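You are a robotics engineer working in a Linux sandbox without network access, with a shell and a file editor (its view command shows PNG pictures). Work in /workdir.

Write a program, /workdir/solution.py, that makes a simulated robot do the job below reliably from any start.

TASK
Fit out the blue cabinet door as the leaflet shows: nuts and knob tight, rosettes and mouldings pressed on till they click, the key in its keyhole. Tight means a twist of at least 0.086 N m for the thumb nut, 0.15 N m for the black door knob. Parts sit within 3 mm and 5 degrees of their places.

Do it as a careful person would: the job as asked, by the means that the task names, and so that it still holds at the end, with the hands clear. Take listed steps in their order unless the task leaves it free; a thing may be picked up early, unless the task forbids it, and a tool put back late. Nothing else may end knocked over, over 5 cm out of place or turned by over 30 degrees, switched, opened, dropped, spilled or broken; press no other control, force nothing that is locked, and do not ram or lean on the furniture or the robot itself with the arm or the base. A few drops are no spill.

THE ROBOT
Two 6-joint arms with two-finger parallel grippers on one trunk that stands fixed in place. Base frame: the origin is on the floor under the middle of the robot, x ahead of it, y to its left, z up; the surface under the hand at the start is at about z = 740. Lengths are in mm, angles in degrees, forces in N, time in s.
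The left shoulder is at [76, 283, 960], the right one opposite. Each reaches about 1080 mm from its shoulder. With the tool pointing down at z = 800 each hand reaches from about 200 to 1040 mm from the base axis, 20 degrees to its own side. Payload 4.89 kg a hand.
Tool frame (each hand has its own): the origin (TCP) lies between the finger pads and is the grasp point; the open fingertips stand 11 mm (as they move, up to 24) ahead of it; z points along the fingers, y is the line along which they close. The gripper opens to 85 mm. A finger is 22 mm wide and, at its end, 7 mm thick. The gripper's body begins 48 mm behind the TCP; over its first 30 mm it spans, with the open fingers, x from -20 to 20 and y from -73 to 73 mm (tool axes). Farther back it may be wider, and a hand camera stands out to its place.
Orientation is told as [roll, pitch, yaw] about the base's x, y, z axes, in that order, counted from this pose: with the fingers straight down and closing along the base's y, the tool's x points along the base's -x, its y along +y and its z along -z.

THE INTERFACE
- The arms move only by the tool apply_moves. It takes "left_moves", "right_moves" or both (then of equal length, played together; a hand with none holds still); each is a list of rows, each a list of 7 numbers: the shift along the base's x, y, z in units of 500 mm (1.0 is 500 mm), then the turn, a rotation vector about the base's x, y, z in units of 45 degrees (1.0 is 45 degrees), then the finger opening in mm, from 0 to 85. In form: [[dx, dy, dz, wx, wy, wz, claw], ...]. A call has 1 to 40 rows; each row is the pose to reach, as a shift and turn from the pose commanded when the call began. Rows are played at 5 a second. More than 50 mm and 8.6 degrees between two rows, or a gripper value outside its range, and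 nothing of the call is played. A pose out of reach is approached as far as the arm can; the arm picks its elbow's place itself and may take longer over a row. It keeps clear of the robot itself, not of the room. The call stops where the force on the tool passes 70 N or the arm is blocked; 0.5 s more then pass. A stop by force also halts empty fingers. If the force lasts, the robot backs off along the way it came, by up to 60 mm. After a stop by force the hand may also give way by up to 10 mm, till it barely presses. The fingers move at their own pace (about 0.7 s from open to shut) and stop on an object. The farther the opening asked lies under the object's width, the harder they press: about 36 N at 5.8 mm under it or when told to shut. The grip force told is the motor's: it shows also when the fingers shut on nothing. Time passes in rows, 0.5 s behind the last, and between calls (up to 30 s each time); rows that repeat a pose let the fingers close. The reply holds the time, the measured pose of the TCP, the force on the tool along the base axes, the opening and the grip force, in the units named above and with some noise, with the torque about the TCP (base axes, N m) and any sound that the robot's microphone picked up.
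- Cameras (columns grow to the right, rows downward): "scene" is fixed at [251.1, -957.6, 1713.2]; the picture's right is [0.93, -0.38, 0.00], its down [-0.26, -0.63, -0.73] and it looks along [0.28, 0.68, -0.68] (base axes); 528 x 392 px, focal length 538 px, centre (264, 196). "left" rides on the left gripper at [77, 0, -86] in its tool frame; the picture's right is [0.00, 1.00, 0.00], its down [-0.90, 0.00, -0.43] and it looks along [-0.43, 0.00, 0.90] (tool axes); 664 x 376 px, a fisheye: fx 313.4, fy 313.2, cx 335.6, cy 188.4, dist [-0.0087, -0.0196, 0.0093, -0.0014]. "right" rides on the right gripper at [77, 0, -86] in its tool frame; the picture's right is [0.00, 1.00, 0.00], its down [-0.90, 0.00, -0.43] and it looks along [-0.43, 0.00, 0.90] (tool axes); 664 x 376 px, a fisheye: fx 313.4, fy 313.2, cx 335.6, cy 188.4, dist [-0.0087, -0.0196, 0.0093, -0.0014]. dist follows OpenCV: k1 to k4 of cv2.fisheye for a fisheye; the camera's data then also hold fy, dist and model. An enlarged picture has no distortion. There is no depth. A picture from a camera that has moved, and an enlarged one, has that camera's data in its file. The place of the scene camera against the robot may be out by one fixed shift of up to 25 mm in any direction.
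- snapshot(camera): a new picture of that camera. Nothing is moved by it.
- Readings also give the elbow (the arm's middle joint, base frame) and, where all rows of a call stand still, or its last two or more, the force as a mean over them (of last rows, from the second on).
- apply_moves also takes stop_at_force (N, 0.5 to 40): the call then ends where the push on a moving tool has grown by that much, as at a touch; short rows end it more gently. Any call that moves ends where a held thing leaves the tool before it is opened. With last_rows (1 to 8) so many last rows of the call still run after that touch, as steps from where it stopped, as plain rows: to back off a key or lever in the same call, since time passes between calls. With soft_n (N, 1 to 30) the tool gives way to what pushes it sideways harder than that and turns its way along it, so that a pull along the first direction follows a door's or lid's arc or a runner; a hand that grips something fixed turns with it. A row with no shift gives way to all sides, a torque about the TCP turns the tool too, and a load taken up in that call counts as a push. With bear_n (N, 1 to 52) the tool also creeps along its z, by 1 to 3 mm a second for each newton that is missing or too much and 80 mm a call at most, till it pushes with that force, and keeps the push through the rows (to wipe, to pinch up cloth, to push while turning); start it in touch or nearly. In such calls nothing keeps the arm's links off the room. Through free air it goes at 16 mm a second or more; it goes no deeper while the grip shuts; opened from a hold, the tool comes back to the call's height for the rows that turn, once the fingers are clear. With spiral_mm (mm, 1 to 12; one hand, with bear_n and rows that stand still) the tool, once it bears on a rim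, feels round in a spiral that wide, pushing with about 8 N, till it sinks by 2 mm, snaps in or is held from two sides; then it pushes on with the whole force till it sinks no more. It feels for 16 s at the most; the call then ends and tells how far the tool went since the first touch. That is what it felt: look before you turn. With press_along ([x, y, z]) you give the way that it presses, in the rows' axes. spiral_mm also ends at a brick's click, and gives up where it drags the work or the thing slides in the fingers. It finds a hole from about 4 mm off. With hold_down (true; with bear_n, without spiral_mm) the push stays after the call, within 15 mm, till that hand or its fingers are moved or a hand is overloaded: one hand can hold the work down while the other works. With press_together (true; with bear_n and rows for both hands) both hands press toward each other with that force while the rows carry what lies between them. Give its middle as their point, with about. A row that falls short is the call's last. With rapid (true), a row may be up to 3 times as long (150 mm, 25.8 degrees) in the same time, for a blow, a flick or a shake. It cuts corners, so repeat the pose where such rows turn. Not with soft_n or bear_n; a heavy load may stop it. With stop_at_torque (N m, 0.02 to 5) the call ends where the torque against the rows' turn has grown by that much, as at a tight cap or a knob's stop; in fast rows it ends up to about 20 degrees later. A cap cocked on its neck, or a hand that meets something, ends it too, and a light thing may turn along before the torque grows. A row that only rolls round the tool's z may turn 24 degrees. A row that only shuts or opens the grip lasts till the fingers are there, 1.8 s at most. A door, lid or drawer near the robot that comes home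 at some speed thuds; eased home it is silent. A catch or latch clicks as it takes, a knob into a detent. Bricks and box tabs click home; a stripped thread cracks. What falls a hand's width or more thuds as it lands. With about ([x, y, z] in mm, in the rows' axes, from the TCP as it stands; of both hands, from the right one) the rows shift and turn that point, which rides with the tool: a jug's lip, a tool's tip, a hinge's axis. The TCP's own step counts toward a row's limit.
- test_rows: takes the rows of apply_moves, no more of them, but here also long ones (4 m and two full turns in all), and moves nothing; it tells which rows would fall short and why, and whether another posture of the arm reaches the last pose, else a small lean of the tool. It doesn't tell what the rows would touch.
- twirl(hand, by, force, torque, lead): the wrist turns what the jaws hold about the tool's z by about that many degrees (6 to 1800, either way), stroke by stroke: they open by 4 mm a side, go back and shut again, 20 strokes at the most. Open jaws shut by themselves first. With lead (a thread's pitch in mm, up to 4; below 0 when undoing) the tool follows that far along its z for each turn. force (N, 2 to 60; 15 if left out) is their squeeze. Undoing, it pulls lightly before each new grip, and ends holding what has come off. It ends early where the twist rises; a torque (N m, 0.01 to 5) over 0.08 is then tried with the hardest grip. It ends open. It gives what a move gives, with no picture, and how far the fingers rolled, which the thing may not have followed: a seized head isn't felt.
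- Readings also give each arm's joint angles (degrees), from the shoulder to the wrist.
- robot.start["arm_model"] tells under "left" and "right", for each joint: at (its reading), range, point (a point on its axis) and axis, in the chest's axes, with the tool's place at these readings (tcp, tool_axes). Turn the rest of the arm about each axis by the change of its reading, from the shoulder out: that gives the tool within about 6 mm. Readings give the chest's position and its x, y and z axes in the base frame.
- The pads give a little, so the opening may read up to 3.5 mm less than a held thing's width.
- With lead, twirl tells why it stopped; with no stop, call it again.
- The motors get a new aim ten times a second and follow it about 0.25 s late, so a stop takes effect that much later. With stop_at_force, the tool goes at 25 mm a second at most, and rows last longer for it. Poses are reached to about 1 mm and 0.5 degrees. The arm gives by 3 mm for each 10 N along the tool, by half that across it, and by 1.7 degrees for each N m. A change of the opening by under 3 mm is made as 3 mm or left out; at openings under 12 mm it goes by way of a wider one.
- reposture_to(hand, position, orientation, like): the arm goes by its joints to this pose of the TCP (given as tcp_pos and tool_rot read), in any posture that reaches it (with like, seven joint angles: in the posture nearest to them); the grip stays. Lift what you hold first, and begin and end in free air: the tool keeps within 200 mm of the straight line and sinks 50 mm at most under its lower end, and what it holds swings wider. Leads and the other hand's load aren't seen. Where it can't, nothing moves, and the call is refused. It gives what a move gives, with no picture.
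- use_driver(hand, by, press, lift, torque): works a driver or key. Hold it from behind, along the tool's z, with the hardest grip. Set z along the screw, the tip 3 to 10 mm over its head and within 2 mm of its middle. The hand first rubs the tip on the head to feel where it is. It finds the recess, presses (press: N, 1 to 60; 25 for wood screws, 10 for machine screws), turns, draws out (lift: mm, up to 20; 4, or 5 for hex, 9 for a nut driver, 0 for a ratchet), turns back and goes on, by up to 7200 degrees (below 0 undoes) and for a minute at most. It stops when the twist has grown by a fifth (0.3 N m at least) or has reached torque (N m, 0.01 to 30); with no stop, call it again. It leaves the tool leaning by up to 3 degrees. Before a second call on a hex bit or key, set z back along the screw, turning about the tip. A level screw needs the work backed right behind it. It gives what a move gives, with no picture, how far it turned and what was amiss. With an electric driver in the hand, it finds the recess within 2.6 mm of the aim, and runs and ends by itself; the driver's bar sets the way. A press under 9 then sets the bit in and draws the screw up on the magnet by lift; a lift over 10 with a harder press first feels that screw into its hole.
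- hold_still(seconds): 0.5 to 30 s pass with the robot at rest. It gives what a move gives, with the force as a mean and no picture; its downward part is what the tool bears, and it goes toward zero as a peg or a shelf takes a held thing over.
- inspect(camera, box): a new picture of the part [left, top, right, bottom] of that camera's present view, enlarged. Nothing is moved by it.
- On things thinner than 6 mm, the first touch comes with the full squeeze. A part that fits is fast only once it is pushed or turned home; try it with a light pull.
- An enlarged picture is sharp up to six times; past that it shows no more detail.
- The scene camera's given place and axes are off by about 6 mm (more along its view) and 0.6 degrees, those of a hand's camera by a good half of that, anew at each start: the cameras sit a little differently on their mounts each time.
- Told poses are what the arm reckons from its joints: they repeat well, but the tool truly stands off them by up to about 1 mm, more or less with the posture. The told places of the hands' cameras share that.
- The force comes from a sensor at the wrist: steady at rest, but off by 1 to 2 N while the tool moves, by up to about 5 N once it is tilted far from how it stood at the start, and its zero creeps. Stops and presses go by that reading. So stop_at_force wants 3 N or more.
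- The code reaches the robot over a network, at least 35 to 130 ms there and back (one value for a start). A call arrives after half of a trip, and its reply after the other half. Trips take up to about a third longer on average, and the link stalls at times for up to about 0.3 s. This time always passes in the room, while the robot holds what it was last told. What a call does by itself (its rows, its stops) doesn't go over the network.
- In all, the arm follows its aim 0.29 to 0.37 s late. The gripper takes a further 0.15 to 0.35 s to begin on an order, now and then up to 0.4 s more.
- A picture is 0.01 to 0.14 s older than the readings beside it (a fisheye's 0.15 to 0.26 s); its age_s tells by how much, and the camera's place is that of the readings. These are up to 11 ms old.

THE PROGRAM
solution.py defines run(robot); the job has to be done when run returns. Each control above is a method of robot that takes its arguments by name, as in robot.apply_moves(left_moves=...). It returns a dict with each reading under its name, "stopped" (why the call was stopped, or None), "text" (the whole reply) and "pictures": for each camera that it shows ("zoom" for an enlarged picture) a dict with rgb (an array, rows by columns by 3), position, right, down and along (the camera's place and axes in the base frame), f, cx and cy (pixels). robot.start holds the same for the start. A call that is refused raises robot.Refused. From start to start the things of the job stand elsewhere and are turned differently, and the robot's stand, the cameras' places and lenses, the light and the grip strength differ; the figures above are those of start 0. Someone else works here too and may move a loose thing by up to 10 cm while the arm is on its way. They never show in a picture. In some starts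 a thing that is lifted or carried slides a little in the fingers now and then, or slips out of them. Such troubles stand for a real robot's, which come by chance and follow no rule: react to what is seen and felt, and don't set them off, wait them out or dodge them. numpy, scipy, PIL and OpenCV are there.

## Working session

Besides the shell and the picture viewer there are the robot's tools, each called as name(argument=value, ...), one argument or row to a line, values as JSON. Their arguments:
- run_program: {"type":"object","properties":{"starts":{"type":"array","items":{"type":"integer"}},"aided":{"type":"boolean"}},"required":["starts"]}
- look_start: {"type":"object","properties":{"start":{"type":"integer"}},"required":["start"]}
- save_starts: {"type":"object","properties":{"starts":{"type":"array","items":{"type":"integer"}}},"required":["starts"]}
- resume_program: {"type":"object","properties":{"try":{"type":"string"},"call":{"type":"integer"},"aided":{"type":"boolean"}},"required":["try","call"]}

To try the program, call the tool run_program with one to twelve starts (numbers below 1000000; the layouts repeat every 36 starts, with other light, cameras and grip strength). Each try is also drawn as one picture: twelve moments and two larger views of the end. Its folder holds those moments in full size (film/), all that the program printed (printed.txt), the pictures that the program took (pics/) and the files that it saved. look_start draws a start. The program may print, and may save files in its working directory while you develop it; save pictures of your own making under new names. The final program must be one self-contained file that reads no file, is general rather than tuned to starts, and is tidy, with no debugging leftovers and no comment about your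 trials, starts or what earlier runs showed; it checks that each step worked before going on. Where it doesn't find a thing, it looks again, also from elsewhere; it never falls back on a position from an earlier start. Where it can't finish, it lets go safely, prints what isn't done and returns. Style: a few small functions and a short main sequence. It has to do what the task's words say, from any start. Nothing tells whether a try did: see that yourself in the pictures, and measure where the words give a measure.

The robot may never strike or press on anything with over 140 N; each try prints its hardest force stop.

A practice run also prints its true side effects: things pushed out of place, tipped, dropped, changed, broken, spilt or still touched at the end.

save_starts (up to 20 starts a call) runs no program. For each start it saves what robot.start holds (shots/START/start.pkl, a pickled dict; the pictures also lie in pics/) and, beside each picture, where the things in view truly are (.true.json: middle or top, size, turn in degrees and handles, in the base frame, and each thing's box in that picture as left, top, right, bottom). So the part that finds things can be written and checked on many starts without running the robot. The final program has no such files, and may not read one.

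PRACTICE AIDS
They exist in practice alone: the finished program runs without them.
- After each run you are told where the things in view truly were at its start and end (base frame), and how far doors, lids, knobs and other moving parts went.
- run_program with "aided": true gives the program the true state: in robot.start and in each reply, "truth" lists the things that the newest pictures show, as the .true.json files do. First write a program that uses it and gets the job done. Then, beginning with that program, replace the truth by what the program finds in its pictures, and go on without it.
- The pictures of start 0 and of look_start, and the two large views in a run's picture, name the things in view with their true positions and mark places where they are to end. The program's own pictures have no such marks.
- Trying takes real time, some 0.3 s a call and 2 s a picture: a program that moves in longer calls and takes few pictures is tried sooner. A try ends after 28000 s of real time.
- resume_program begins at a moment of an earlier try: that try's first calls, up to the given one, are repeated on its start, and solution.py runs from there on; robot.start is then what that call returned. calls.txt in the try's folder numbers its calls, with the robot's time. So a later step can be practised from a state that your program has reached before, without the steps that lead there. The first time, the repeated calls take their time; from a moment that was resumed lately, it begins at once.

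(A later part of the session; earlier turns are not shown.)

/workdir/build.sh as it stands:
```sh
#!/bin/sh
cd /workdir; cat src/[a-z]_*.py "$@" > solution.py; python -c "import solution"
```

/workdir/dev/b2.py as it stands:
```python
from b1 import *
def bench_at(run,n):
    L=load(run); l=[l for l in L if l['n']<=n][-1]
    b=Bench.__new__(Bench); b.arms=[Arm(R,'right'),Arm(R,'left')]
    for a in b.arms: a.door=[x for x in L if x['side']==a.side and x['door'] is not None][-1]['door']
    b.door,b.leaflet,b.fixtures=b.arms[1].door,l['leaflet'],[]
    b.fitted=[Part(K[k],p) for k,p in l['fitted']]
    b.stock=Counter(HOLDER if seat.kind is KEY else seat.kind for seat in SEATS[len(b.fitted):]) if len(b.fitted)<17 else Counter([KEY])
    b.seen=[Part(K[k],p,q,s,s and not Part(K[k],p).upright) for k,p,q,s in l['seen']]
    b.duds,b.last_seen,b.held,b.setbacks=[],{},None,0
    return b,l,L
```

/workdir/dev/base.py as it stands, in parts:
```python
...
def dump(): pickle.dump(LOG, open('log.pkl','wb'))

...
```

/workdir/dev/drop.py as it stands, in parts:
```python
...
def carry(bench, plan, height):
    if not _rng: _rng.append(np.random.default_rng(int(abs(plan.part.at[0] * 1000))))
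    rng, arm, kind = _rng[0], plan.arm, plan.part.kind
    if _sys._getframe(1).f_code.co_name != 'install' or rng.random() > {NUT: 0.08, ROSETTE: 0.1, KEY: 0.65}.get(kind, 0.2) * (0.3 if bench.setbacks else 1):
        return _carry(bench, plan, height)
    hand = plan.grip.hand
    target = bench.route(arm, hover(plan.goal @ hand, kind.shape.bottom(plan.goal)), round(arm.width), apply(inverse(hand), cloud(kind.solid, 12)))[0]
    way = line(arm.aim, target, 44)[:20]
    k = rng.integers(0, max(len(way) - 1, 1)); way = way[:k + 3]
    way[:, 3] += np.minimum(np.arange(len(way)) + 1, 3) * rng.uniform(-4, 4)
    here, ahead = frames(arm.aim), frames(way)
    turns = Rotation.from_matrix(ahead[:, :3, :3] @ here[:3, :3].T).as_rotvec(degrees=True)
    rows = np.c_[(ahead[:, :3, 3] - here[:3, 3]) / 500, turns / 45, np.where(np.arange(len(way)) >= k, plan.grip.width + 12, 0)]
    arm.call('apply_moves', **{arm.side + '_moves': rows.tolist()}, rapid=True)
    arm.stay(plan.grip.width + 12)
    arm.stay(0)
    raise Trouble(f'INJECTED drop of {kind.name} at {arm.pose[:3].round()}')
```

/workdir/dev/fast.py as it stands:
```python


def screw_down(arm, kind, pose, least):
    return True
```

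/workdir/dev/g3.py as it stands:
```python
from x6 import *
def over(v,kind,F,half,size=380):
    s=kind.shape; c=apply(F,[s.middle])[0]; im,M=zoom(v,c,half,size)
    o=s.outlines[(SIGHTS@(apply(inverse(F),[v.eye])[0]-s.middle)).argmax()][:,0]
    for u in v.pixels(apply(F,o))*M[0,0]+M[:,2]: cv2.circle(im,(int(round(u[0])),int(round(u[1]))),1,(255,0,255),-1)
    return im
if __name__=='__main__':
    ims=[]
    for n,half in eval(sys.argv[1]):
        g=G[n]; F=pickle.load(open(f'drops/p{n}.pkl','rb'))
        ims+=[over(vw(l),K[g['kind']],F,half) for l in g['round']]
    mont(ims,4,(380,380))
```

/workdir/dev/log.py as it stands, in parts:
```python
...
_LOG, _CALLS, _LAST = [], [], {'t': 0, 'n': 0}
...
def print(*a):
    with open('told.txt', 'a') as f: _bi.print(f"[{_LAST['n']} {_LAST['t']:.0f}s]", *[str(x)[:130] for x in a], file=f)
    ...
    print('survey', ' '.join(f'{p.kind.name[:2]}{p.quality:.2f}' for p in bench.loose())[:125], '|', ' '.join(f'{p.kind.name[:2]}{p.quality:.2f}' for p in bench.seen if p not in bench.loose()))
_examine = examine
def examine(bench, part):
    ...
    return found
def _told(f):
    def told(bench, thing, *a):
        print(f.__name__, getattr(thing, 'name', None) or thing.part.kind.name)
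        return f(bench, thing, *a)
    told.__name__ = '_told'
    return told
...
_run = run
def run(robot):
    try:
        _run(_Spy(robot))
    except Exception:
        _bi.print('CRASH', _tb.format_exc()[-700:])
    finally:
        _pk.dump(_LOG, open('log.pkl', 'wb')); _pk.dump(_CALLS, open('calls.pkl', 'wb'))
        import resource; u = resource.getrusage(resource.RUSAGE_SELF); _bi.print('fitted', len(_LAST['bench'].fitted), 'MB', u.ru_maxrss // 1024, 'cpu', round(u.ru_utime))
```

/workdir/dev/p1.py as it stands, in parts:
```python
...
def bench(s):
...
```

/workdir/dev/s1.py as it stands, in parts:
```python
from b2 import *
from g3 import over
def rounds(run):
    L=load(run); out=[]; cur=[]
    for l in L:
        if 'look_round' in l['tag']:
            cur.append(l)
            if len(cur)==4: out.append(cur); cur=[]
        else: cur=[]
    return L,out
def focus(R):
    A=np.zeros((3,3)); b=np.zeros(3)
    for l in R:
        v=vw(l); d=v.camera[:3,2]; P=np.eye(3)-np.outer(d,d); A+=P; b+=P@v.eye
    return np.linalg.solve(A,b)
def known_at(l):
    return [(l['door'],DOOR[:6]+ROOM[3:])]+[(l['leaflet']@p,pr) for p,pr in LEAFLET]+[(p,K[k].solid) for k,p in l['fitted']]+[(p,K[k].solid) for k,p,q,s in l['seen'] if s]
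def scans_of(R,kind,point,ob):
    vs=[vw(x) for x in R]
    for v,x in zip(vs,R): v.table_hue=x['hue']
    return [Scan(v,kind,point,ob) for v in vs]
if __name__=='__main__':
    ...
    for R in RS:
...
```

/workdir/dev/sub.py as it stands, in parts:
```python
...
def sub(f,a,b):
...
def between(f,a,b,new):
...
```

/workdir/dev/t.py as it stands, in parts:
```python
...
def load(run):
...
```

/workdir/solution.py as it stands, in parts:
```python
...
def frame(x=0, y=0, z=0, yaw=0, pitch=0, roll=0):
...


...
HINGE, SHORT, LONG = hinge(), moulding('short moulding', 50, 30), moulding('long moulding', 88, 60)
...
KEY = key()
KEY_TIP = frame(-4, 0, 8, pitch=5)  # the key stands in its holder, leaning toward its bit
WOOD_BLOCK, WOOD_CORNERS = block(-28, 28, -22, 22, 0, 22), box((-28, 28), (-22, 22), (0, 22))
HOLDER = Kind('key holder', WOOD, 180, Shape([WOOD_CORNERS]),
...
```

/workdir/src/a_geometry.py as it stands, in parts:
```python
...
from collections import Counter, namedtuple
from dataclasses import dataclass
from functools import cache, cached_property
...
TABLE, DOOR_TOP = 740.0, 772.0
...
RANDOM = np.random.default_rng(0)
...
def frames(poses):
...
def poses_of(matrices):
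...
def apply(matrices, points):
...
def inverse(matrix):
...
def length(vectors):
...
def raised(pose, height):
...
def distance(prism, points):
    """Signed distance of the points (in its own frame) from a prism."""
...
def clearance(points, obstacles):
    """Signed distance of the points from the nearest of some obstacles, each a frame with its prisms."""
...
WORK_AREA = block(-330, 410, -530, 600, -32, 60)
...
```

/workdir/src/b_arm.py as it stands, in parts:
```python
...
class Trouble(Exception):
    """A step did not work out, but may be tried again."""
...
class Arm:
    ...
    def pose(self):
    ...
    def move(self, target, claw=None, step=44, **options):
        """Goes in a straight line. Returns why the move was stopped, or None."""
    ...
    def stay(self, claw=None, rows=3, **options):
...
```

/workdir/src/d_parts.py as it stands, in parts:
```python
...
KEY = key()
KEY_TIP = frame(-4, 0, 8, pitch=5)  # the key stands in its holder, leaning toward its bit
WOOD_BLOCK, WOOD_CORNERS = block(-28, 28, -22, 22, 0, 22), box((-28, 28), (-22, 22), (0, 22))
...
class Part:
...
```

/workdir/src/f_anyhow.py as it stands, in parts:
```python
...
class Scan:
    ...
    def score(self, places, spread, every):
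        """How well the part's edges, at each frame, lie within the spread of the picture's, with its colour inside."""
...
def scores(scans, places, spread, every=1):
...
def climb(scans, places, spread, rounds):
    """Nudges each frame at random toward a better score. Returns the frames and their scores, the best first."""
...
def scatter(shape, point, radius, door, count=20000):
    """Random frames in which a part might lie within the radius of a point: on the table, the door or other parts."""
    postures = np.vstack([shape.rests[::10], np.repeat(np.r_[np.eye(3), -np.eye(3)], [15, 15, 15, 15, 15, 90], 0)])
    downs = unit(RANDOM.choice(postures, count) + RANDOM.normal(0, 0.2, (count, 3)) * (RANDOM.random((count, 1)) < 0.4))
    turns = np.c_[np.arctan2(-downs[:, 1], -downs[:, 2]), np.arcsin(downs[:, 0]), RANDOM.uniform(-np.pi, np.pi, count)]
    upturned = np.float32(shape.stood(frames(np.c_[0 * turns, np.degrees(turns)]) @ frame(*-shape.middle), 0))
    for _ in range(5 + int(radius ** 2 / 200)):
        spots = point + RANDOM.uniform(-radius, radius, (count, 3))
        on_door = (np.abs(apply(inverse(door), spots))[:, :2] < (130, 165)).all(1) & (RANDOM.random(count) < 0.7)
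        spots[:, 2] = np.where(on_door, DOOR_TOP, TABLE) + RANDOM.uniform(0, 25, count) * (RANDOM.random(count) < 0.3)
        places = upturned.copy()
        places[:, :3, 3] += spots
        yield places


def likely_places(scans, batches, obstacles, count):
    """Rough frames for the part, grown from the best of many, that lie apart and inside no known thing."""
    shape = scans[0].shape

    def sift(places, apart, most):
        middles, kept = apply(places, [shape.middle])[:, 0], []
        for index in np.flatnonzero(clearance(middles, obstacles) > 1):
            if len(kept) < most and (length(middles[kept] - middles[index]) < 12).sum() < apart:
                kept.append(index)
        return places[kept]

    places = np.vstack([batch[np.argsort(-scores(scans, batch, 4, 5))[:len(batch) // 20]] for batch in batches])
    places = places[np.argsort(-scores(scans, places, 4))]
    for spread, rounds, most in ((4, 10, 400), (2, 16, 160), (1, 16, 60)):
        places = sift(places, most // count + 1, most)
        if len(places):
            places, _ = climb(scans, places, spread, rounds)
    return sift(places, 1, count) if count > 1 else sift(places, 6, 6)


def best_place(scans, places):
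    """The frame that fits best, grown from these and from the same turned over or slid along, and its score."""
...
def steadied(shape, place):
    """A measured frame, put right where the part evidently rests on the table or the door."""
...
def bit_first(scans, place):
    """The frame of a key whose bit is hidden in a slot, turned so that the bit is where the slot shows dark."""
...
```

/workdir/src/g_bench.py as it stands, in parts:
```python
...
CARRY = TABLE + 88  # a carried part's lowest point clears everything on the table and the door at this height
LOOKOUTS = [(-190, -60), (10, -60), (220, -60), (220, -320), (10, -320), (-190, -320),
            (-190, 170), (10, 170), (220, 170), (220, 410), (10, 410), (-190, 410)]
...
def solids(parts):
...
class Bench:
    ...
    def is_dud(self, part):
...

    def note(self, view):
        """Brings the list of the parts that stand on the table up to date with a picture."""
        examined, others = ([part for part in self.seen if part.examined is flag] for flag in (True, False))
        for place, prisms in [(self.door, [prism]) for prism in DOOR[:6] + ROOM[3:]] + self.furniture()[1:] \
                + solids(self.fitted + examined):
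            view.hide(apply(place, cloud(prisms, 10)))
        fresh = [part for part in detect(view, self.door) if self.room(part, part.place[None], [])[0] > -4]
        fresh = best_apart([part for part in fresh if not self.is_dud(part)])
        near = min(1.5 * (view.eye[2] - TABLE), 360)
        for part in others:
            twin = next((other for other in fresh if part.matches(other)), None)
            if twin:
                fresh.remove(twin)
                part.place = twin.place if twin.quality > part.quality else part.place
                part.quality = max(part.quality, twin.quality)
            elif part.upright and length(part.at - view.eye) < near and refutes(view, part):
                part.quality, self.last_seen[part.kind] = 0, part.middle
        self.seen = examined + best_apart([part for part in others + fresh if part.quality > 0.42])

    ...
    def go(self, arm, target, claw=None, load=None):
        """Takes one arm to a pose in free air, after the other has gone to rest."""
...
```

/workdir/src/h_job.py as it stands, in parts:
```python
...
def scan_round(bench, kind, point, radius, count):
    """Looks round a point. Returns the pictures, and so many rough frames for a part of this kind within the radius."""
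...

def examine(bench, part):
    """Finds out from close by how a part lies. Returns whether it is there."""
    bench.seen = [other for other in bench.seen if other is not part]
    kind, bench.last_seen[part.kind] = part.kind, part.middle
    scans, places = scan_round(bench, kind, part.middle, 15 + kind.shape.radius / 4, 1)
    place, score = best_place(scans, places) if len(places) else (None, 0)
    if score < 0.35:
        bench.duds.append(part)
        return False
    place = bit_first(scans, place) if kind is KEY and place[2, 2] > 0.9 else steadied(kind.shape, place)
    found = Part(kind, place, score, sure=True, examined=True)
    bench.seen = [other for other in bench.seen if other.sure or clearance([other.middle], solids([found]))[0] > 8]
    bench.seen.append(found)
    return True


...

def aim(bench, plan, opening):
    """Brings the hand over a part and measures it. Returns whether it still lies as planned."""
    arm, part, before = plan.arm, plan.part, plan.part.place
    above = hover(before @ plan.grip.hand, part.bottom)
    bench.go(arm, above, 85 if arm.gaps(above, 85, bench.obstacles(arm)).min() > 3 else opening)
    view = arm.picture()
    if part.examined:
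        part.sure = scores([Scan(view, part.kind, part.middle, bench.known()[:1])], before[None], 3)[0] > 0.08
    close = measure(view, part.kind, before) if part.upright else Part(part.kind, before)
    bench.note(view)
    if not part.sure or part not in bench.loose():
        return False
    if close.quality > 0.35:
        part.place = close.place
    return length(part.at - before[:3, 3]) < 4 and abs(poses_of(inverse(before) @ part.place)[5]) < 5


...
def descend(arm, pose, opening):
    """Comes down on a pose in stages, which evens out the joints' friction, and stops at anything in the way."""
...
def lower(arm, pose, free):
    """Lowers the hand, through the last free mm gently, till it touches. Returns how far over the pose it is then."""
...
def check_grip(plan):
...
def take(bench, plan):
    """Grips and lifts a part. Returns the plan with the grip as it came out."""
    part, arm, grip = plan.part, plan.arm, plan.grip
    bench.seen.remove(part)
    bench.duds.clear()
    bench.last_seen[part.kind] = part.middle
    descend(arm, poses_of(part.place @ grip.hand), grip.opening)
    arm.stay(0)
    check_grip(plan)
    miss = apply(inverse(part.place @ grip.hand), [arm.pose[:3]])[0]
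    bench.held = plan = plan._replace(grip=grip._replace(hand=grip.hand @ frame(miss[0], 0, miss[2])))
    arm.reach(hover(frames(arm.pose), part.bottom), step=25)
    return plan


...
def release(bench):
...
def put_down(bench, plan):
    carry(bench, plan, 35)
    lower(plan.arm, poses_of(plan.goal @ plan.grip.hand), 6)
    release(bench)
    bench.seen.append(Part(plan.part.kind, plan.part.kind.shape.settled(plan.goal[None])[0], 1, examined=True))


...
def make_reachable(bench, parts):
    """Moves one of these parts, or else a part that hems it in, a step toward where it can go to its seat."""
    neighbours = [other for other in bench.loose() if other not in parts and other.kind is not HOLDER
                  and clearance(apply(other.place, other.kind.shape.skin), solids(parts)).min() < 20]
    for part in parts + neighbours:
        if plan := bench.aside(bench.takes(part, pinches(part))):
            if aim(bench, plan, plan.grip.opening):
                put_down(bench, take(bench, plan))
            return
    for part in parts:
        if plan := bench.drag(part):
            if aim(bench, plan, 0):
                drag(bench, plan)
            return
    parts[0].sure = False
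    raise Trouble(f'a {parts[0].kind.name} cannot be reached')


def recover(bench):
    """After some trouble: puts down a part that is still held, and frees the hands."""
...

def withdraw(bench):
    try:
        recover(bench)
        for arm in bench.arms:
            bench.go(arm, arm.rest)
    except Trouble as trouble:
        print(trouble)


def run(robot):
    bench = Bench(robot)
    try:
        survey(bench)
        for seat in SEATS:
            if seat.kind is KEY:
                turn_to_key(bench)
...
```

```bash
cd /workdir/dev; export OMP_NUM_THREADS=1; cat > s4.py <<'EOF'
from s1 import *
out,EX=pickle.load(open('searches.pkl','rb'))
def fp(e): return (e['run']=='031_start43' and e['n']>740) or (e['run']=='031_start86' and e['n']>604) or (e['run']=='031_start91' and e['n']>608 and e['q']<0.6)
sel=[e for e in EX if fp(e)][:44]+[e for e in EX if not fp(e) and e['q']<0.56 and not (e['kind']=='key' and e['place'][2,2]<0.5 and not e['searched'])]
res=[]
for e in sel[int(sys.argv[1])::2]:
    kind=K[e['kind']]; p=e['place']; mid=Part(kind,p).middle; l=e['R'][0]
    ob=[o for o in known_at(l) if length(o[0][:2,3]-p[:2,3])>8 or o[1] is not kind.solid]
    if kind is KEY:
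        h=[pp for x in load(e['run']) for k,pp,q,s in (x['seen'] or []) if k=='key holder' and s]
        ob.append((h[-1],[WOOD_BLOCK]))
    scans=scans_of(e['R'],kind,mid,ob)
    shifts=frames([(x,y,0,0,0,0) for x in np.arange(-1.5,1.6,.5) for y in np.arange(-1.5,1.6,.5)])@p
    per=np.array([s.score(shifts,0.5,1).max() for s in scans]); base=np.array([s.score(p[None],0.5,1)[0] for s in scans])
    one=np.array([s.score(p[None],1,1)[0] for s in scans])
    res.append((fp(e),e['run'][-2:],e['n'],e['kind'][:5],'S' if e['searched'] else '-',round(p[2,2],1),e['q'],base.mean(),per.mean(),np.sort(per)[0],np.sort(per)[1],one.mean()))
pickle.dump(res,open(f'/tmp/r{sys.argv[1]}.pkl','wb'))
EOF
python s4.py 0 & python s4.py 1; wait; python - <<'EOF'
import pickle,numpy as np
R=sorted(pickle.load(open('/tmp/r0.pkl','rb'))+pickle.load(open('/tmp/r1.pkl','rb')),key=lambda r:(r[0],r[8]))
T=[r for r in R if not r[0]]; F=[r for r in R if r[0]]
for r in T[:22]+[('..',)*7+(0,)*5]+F[-26:]: print(*r[:7],' '.join('%.2f'%x for x in r[7:]))
print(len(T),len(F))
EOF
```

```text
False 43 96 short - 1.0 0.39 0.26 0.41 0.35 0.38 0.36
False 44 715 long  - 1.0 0.42 0.28 0.41 0.28 0.44 0.32
False 40 742 key - 1.0 0.38 0.38 0.44 0.29 0.40 0.46
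False 41 641 long  - 1.0 0.44 0.38 0.44 0.32 0.35 0.38
False 36 180 long  S 1.0 0.51 0.44 0.46 0.34 0.43 0.47
False 49 597 key - 1.0 0.41 0.41 0.46 0.31 0.40 0.49
False 38 717 key S 1.0 0.52 0.46 0.47 0.30 0.44 0.50
False 47 611 key - 1.0 0.37 0.37 0.48 0.39 0.50 0.48
False 46 724 key - 1.0 0.47 0.47 0.48 0.30 0.48 0.53
False 38 682 key - 1.0 0.5 0.45 0.48 0.36 0.47 0.52
False 86 309 thumb S 0.0 0.41 0.39 0.49 0.32 0.49 0.49
False 47 121 short S 1.0 0.51 0.37 0.49 0.38 0.48 0.41
False 36 787 key - 1.0 0.45 0.45 0.50 0.41 0.48 0.50
False 44 949 key S 0.2 0.49 0.40 0.50 0.42 0.43 0.50
False 48 499 key - 1.0 0.49 0.49 0.50 0.45 0.46 0.55
False 36 146 long  S 1.0 0.46 0.41 0.50 0.47 0.51 0.46
False 49 170 hinge S -1.0 0.51 0.51 0.51 0.36 0.55 0.55
False 49 713 key S -0.0 0.54 0.20 0.51 0.48 0.49 0.40
False 81 853 key - 1.0 0.51 0.49 0.51 0.44 0.50 0.53
False 41 683 key - 1.0 0.42 0.42 0.51 0.47 0.50 0.52
False 49 202 hinge - 1.0 0.53 0.45 0.51 0.28 0.52 0.58
False 45 607 key - 1.0 0.48 0.48 0.52 0.42 0.50 0.53
.. .. .. .. .. .. .. 0.00 0.00 0.00 0.00 0.00
True 91 634 short S 1.0 0.38 0.10 0.29 0.25 0.25 0.19
True 86 779 short S 1.0 0.37 0.06 0.32 0.28 0.30 0.15
True 86 728 short S 1.0 0.39 0.04 0.33 0.27 0.31 0.13
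True 86 646 short S 0.8 0.36 0.36 0.36 0.25 0.38 0.36
True 86 1541 short S 0.9 0.37 0.36 0.37 0.23 0.29 0.32
True 86 816 short S 1.0 0.36 0.36 0.38 0.27 0.30 0.35
True 86 865 short S 1.0 0.37 0.37 0.38 0.25 0.30 0.36
True 43 1034 key S 0.2 0.37 0.37 0.38 0.27 0.32 0.38
True 91 1140 short S 0.8 0.39 0.39 0.39 0.32 0.40 0.37
True 86 664 short - 1.0 0.39 0.39 0.39 0.30 0.33 0.36
True 91 947 short S 1.0 0.39 0.38 0.39 0.31 0.37 0.38
True 86 1504 short S 0.9 0.36 0.37 0.40 0.25 0.37 0.37
True 91 1091 short S 1.0 0.38 0.38 0.41 0.21 0.40 0.36
True 86 1468 short S 1.0 0.36 0.36 0.41 0.19 0.45 0.32
True 43 1231 key S 0.1 0.37 0.37 0.42 0.30 0.43 0.42
True 86 1396 short S 1.0 0.38 0.38 0.42 0.24 0.42 0.34
True 91 1019 short S 0.9 0.44 0.44 0.44 0.24 0.36 0.37
True 86 1432 short S 1.0 0.37 0.37 0.45 0.30 0.35 0.35
True 91 983 short S 1.0 0.42 0.42 0.45 0.25 0.47 0.37
True 43 1908 key - -0.8 0.45 0.45 0.46 0.32 0.49 0.42
True 43 1166 key S 0.4 0.46 0.47 0.48 0.47 0.47 0.50
True 91 1373 short S 0.6 0.52 0.52 0.52 0.03 0.67 0.48
54 22
```

```bash
cd /workdir/dev; export OMP_NUM_THREADS=1; grep -n "panel" ../runs/031_start52/told.txt | sed 's/array//g' | cut -c1-130 | head -12; cat > s5.py <<'EOF'
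from s1 import *
import s1
out,EX=pickle.load(open('searches.pkl','rb'))
cases=[]
for e in out:
    if ('mould' in e['kind'] and e['q']<0.66) or len(e['S'])>1:
        mid=Part(K[e['kind']],e['place']).middle
        cases.append((e['run'],e['n'],e['kind'],mid,e['S'][-1],np.r_[mid[:2]+[50,-40],765]))
L,RS=rounds('031_start86'); cases.append(('031_start86',0,'short moulding',np.array([629.2,-91.1,781.7]),[R for R in RS if R[0]['n']==1154][0],np.array([675,-90,765.])))
cases+=[cases[-1]]*3
def variant(quota):
  def likely(scans, batches, obstacles, count):
    shape = scans[0].shape
    def sift(places, apart, most):
        middles, kept = apply(places, [shape.middle])[:, 0], []
        for index in np.flatnonzero(clearance(middles, obstacles) > 1):
            if len(kept) < most and (length(middles[kept] - middles[index]) < quota[1]*max(12,quota[2]*shape.radius)).sum() < apart:
                kept.append(index)
        return places[kept]
    places = np.vstack([batch[np.argsort(-scores(scans, batch, 4, 5))[:len(batch) // 20]] for batch in batches])
    start = places[np.argsort(-scores(scans, places, 4))]
    return start,sift
  return likely
for run,n,k,mid,R,point in cases[int(sys.argv[1])::2]:
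    kind=K[k]; ob=known_at(R[0]); scans=scans_of(R,kind,point,ob); msg=f'{run[-2:]} {n} {k[:5]} '
    start,_=variant((0,0,0))(scans,scatter(kind.shape,point,100,R[0]['door']),ob,4)
    for div,rel in ((4,0),(16,0),(16,0.6)):
        _,sift=variant((0,1,rel))(scans,[start[:100]],ob,4); places=start
        for spread, rounds_, most in ((4, 10, 400), (2, 16, 160), (1, 16, 60)):
            places,_=climb(scans,sift(places,most//div+1,most),spread,rounds_)
        pl=sift(places,1,4); d=length(apply(pl,[kind.shape.middle])[:,0]-mid); s=scores(scans,pl,1); i=d.argmin()
        msg+=f'| rank {i} d {d[i]:.0f} s {s[i]:.2f} n {(s>0.24).sum()} '
    print(msg,flush=True)
EOF
(timeout 560 python s5.py 0 > /tmp/1.txt & timeout 560 python s5.py 1 > /tmp/2.txt; wait); cat /tmp/1.txt /tmp/2.txt
```

```text
23:[599 1932s] INJECTED drop of panel at [770.  10. 857.]
24:[599 1932s] search panel
25:[624 1986s] examine panel [764. -78. 796.] (([755. , -49.8, 796. ]), 'tilt 22 q 0.68')
26:[633 2016s] put_down panel
27:[655 2053s] examine panel [546. 160. 742.] (([544.8, 160.1, 742.5]), 'tilt 0 q 0.64')
28:[667 2082s] INJECTED drop of panel at [770.  10. 857.]
29:[667 2082s] search panel
30:[1163 3214s] examine panel [684.  63. 803.] (([684.5,  62.6, 802.4]), 'tilt 17 q 0.65')
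31:[1173 3244s] put_down panel
32:[1194 3280s] examine panel [521. 110. 742.] (([521.2, 110.4, 742.5]), 'tilt 0 q 0.54')
39 379 thumb | rank 0 d 1 s 0.48 n 1 | rank 0 d 1 s 0.47 n 1 | rank 0 d 1 s 0.48 n 1 
47 121 short | rank 0 d 1 s 0.39 n 4 | rank 0 d 6 s 0.38 n 4 | rank 0 d 0 s 0.39 n 4 
36 180 long  | rank 0 d 1 s 0.53 n 4 | rank 0 d 1 s 0.53 n 4 | rank 0 d 1 s 0.53 n 3 
43 597 short | rank 0 d 1 s 0.51 n 2 | rank 0 d 1 s 0.50 n 3 | rank 0 d 1 s 0.50 n 3 
46 119 short | rank 3 d 1 s 0.40 n 4 | rank 2 d 108 s 0.40 n 4 | rank 1 d 0 s 0.40 n 4 
52 266 thumb | rank 0 d 0 s 0.68 n 1 | rank 0 d 0 s 0.67 n 1 | rank 0 d 0 s 0.67 n 1 
53 585 short | rank 0 d 1 s 0.46 n 4 | rank 0 d 2 s 0.46 n 4 | rank 0 d 2 s 0.46 n 4 
53 697 long  | rank 0 d 5 s 0.41 n 4 | rank 3 d 17 s 0.34 n 4 | rank 0 d 6 s 0.40 n 1 
81 626 panel | rank 0 d 1 s 0.52 n 1 | rank 0 d 1 s 0.53 n 1 | rank 0 d 32 s 0.13 n 0 
86 0 short | rank 0 d 0 s 0.49 n 2 | rank 0 d 0 s 0.48 n 1 | rank 0 d 0 s 0.47 n 3 
86 0 short | rank 0 d 0 s 0.49 n 2 | rank 0 d 0 s 0.48 n 1 | rank 0 d 0 s 0.49 n 3 
41 610 long  | rank 0 d 5 s 0.42 n 4 | rank 0 d 4 s 0.45 n 4 | rank 0 d 4 s 0.45 n 4 
36 146 long  | rank 0 d 1 s 0.45 n 4 | rank 0 d 1 s 0.45 n 4 | rank 0 d 0 s 0.44 n 3 
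36 708 short | rank 0 d 0 s 0.44 n 4 | rank 0 d 1 s 0.43 n 4 | rank 0 d 1 s 0.45 n 2 
44 681 long  | rank 0 d 1 s 0.57 n 4 | rank 0 d 1 s 0.58 n 3 | rank 0 d 1 s 0.55 n 1 
46 303 thumb | rank 0 d 0 s 0.55 n 1 | rank 0 d 1 s 0.55 n 1 | rank 0 d 1 s 0.55 n 1 
52 1163 panel | rank 2 d 101 s 0.13 n 0 | rank 2 d 102 s 0.13 n 0 | rank 0 d 1 s 0.51 n 1 
53 640 long  | rank 1 d 10 s 0.39 n 4 | rank 2 d 4 s 0.30 n 4 | rank 0 d 4 s 0.32 n 2 
75 452 thumb | rank 0 d 15 s 0.18 n 0 | rank 0 d 22 s 0.17 n 0 | rank 1 d 12 s 0.17 n 0 
86 0 short | rank 1 d 3 s 0.22 n 1 | rank 0 d 5 s 0.40 n 2 | rank 1 d 2 s 0.27 n 2 
86 0 short | rank 0 d 3 s 0.27 n 2 | rank 0 d 2 s 0.28 n 1 | rank 0 d 0 s 0.47 n 3 
```

```bash
cd /workdir/dev; export OMP_NUM_THREADS=1; cat > e5.py <<'EOF'
from sub import *
sub('f_anyhow','''        spots[:, 2] = np.where(on_door, DOOR_TOP, TABLE) + RANDOM.uniform(0, 25, count) * (RANDOM.random(count) < 0.3)
''','''        spots[:, 2] = np.where(on_door, DOOR_TOP, TABLE) + 45 * np.maximum(RANDOM.uniform(-2, 1, count), 0) ** 1.6
''')
sub('f_anyhow','''    shape = scans[0].shape

    def sift(places, apart, most):
        middles, kept = apply(places, [shape.middle])[:, 0], []
        for index in np.flatnonzero(clearance(middles, obstacles) > 1):
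            if len(kept) < most and (length(middles[kept] - middles[index]) < 12).sum() < apart:''','''    shape = scans[0].shape
    near = np.clip(0.6 * shape.radius, 12, 30)

    def sift(places, alike, most):
        middles, kept = apply(places, [shape.middle])[:, 0], []
        for index in np.flatnonzero(clearance(middles, obstacles) > 1):
            if len(kept) < most and (length(middles[kept] - middles[index]) < near).sum() < alike:''')
sub('f_anyhow','most // count + 1','most // count ** 2 + 1')
between('h_job','def examine(bench, part):','def aim(bench','''def look_closely(bench, part):
    """The part as pictures from close by have it, with no quality if they show nothing. They need to bear it out less
    if it lies as it was known to lie."""
    kind = part.kind
    scans, places = scan_round(bench, kind, part.middle, 15 + kind.shape.radius / 4, 1)
    if not len(places):
        return Part(kind, part.place)
    place, score = best_place(scans, places)
    place = bit_first(scans, place) if kind is KEY and place[2, 2] > 0.9 else steadied(kind.shape, place)
    found = Part(kind, place, score, sure=True, examined=True)
    if part.examined and length(found.middle - part.middle) < 5 and place[:3, 2] @ part.place[:3, 2] > 0.98:
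        found.quality += 0.15
    return found


def examine(bench, part):
    """Finds out whether a part is there, and how it lies."""
    bench.seen.remove(part)
    bench.last_seen[part.kind] = part.middle
    found = look_closely(bench, part)
    if found.quality > CREDIBLE:
        bench.add(found)
    else:
        bench.duds.append(part)


def search(bench, kind):
    """Looks over the bench in overlapping patches, outward from where a missing part was last, till it shows. A poor
    likeness is settled for only once some patches have shown no better one."""
    near, finds = bench.last_seen.get(kind, bench.door[:3, 3]), []
    steps = [(x, y, 0) for x, y in itertools.product(range(-900, 901, 90), repeat=2) if (x + y) % 180 == 0]
    spots = np.r_[near[:2], TABLE + 25] + sorted(steps, key=np.linalg.norm)
    for count, spot in enumerate(spots[bench.beyond(spots) < 40]):
        scans, places = scan_round(bench, kind, spot, 100, 4)
        for part in (Part(kind, place) for place in places if scores(scans, place[None], 1)[0] > 0.22):
            if bench.beyond([part.middle]) > -15 or bench.is_dud(part):
                continue
            finds.append(look_closely(bench, part))
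            if finds[-1].quality > CONVINCING:
                break
            bench.duds.append(part)
        best = max(finds, key=lambda part: part.quality, default=None)
        if best and best.quality > max(CONVINCING - 0.012 * count, CREDIBLE):
            bench.add(best)
            return
    bench.duds.clear()
    bench.setbacks += 5
    raise Trouble(f'a {kind.name} was not found')


''')
sub('g_bench','''LOOKOUTS = [''','''CREDIBLE, CONVINCING = 0.35, 0.47  # qualities of a part that was placed from pictures all round
LOOKOUTS = [''')
sub('g_bench','''    def note(self, view):''','''    def beyond(self, points):
        """How far the points lie outside the work area."""
        return distance(WORK_AREA._replace(bottom=-999, top=999), apply(inverse(self.door), points))

    def add(self, part):
        """Lists a part that was examined, in place of what it may have been taken for."""
        self.seen = [other for other in self.seen if other.sure or clearance([other.middle], solids([part]))[0] > 8]
        self.seen.append(part)

    def strike(self, part):
        """Takes a part off the list. If it is missed, it is sought there first, unless it may have been a fancy."""
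        self.seen.remove(part)
        if part.quality > CONVINCING:
            self.last_seen[part.kind] = part.middle
        else:
            self.duds.append(part)

    def note(self, view):''')
sub('h_job','''    bench.seen.remove(part)
    bench.duds.clear()
    bench.last_seen[part.kind] = part.middle
    descend(arm, poses_of(part.place @ grip.hand), grip.opening)
    arm.stay(0)
    check_grip(plan)
''','''    bench.strike(part)
    descend(arm, poses_of(part.place @ grip.hand), grip.opening)
    arm.stay(0)
    check_grip(plan)
    bench.duds.clear()
''')
sub('h_job','''    parts[0].sure = False
''','''    bench.strike(parts[0])
''')
EOF
python e5.py; cat sub.py; grep -n "last_seen\|duds" ../src/*
```

```text
def _f(f): return f if '/' in f else '/workdir/src/'+f+('' if f.endswith('.py') else '.py')
def sub(f,a,b):
    f=_f(f); s=open(f).read(); assert s.count(a)==1,(f,a,s.count(a)); open(f,'w').write(s.replace(a,b))
def between(f,a,b,new):
    f=_f(f); s=open(f).read(); i=s.index(a); j=s.index(b,i) if b else len(s); open(f,'w').write(s[:i]+new+s[j:])
../src/g_bench.py:56:        self.seen, self.fitted, self.duds, self.last_seen = [], [], [], {}
../src/g_bench.py:86:        return any(dud.kind is part.kind and length(dud.middle - part.middle) < 12 for dud in self.duds)
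../src/g_bench.py:101:            self.last_seen[part.kind] = part.middle
../src/g_bench.py:103:            self.duds.append(part)
../src/g_bench.py:121:                part.quality, self.last_seen[part.kind] = 0, part.middle
../src/h_job.py:75:    bench.last_seen[part.kind] = part.middle
../src/h_job.py:80:        bench.duds.append(part)
../src/h_job.py:86:    near, finds = bench.last_seen.get(kind, bench.door[:3, 3]), []
../src/h_job.py:97:            bench.duds.append(part)
../src/h_job.py:102:    bench.duds.clear()
../src/h_job.py:173:    bench.duds.clear()
../src/h_job.py:204:    bench.last_seen[part.kind] = Part(part.kind, plan.goal).middle
../src/h_job.py:239:        bench.last_seen[plan.part.kind] = plan.arm.pose[:3]
```

```bash
cd /workdir/dev; export OMP_NUM_THREADS=1; cat > e6.py <<'EOF'
from sub import *
sub('a_geometry','from dataclasses','from contextlib import suppress\nfrom dataclasses')
sub('h_job','''    lower(plan.arm, poses_of(plan.goal @ plan.grip.hand), 6)
    release''','''    with suppress(Trouble):  # if it touches down early, it is let go there
        lower(plan.arm, poses_of(plan.goal @ plan.grip.hand), 6)
    release''')
between('h_job','def withdraw(bench):','def run(robot)','''def withdraw(bench):
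    """Puts down what is still held, right below the hand if there is no better place, and clears the hands away."""
    with suppress(Trouble):
        recover(bench)
    try:
        if bench.held:
            bench.held.arm.move(raised(bench.held.arm.pose, TABLE - bench.held.arm.pose[2]), stop_at_force=4)
            release(bench)
        for arm in bench.arms:
            bench.go(arm, arm.rest)
    except Trouble as trouble:
        print(trouble)


''')
between('/workdir/dev/log.py','_examine = examine','def _told(f)','''_look_closely = look_closely
def look_closely(bench, part):
    p = _look_closely(bench, part)
    print('examine', part.kind.name, np.round(part.middle), np.round(p.middle, 1), 'tilt %.0f q %.2f' % (np.degrees(np.arccos(min(p.place[2, 2], 1))), p.quality))
    if part.kind is KEY and _LOG[-1]['truth']: print('  truth', [(t['centre'], t['tilt'], t['yaw']) for t in _LOG[-1]['truth'] if t['name'] == 'cabinet key'])
    return p
''')
EOF
python e6.py; cat > x12.py <<'EOF'
from s1 import *
# look_closely on logged rounds
class B:
    def __init__(s,R,ob): s.R,s.ob,s.door=R,ob,R[0]['door']
    def known(s): return s.ob
    def look_round(s,p,r):
        vs=[vw(x) for x in s.R]
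        for v,x in zip(vs,s.R): v.table_hue=x['hue']
        return vs
for run in sorted(r.split('/')[-1] for r in glob.glob('/workdir/runs/031_*')+glob.glob('/workdir/runs/027_*'))[int(sys.argv[1])::2]:
    L,RS=rounds(run); R=[R for R in RS if R[0]['step']==17]
    if not R: continue
    R=R[0]; h=[pp for x in L for k,pp,q,s in (x['seen'] or []) if k=='key holder' and s][-1]
    p=Part(KEY,h@KEY_TIP,1,examined=True); f=look_closely(B(R,known_at(R[0])+[(h,[WOOD_BLOCK])]),p)
    print(run,'%.2f'%f.quality,length(f.middle-p.middle).round(1),np.degrees(np.arccos(f.place[:3,2]@p.place[:3,2])).round(),poses_of(inverse(h)@f.place).round(1))
EOF
(python x12.py 0 > /tmp/1.txt & python x12.py 1 > /tmp/2.txt; wait); cat /tmp/1.txt /tmp/2.txt
```

```text
027_start37 0.42 1.3 12.0 [   4.7   -0.1    9.1    0.3    6.6 -179.4]
027_start39 0.72 1.5 10.0 [   4.2   -0.1    9.     0.1    5.2 -179.5]
027_start42 0.70 1.2 9.0 [   3.4    0.2    8.5    0.3    3.9 -179.9]
027_start47 0.51 1.4 11.0 [  4.7  -0.4   9.1   0.3   6.5 179.5]
027_start50 0.68 1.1 11.0 [  3.7   0.2   9.2  -0.5   6.3 179.7]
027_start54 0.66 1.0 10.0 [   3.9    0.5    8.6   -0.4    5.2 -179.8]
031_start36 0.60 1.3 10.0 [   3.8    0.2    8.9    0.1    4.9 -179.8]
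031_start43 0.45 2.5 9.0 [   5.    -0.7    8.4   -0.3    4.4 -178.7]
031_start46 0.62 1.8 10.0 [   4.7   -0.3    8.8   -0.     5.3 -179.7]
031_start52 0.68 1.7 10.0 [  4.5   0.3   9.   -0.    5.4 179.9]
031_start75 0.67 1.7 10.0 [   4.8   -0.     8.5    0.1    5.5 -180. ]
027_start38 0.65 1.5 10.0 [  4.2  -0.4   8.8   0.3   4.8 179.8]
027_start41 0.57 1.0 10.0 [   3.3    0.1    8.9    0.3    4.8 -177.6]
027_start45 0.62 1.9 10.0 [  4.7  -0.6   9.    0.3   5.2 179.9]
027_start48 0.64 1.5 10.0 [   4.3    0.9    8.8   -0.5    5.3 -178.9]
027_start51 0.63 1.1 10.0 [   3.9    0.2    8.7   -0.1    5.2 -179.6]
027_start55 0.65 1.2 10.0 [  4.   -0.2   8.5  -0.1   5.2 179.2]
031_start40 0.53 1.8 10.0 [   4.5    0.6    9.    -0.1    5.3 -179.1]
031_start44 0.72 1.7 10.0 [  4.5  -0.7   8.7   0.6   5.2 179.8]
031_start49 0.55 1.2 10.0 [  3.7  -0.1   9.    0.    5.  178.5]
031_start53 0.66 1.6 10.0 [   4.2    0.1    8.6    0.2    4.6 -179. ]
031_start81 0.66 0.9 10.0 [  3.6  -0.6   8.7   0.9   5.3 179.6]
```

```bash
cd /workdir/dev; export OMP_NUM_THREADS=1; cat > e7.py <<'EOF'
from sub import *
sub('d_parts',"KEY_TIP = frame(-4, 0, 8, pitch=5)  # the key stands in its holder, leaning toward its bit\n","KEY_TIP = frame(z=9)  # about where the key stands in its holder\n")
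EOF
python e7.py; sed 's/{NUT: 0.08, ROSETTE: 0.1, KEY: 0.65}.get(kind, 0.2) \* (0.3 if bench.setbacks else 1)/{SHORT: 0.45, LONG: 0.3, KEY: 0.7, PANEL: 0.2}.get(kind, 0.02) * (0 if bench.setbacks else 1)/' drop.py > drop2.py; grep -c "SHORT: 0.45" drop2.py; cd ..; ./build.sh dev/fast.py dev/log.py dev/drop2.py; python -m pyflakes solution.py 2>/dev/null | head
```

```text
1
```

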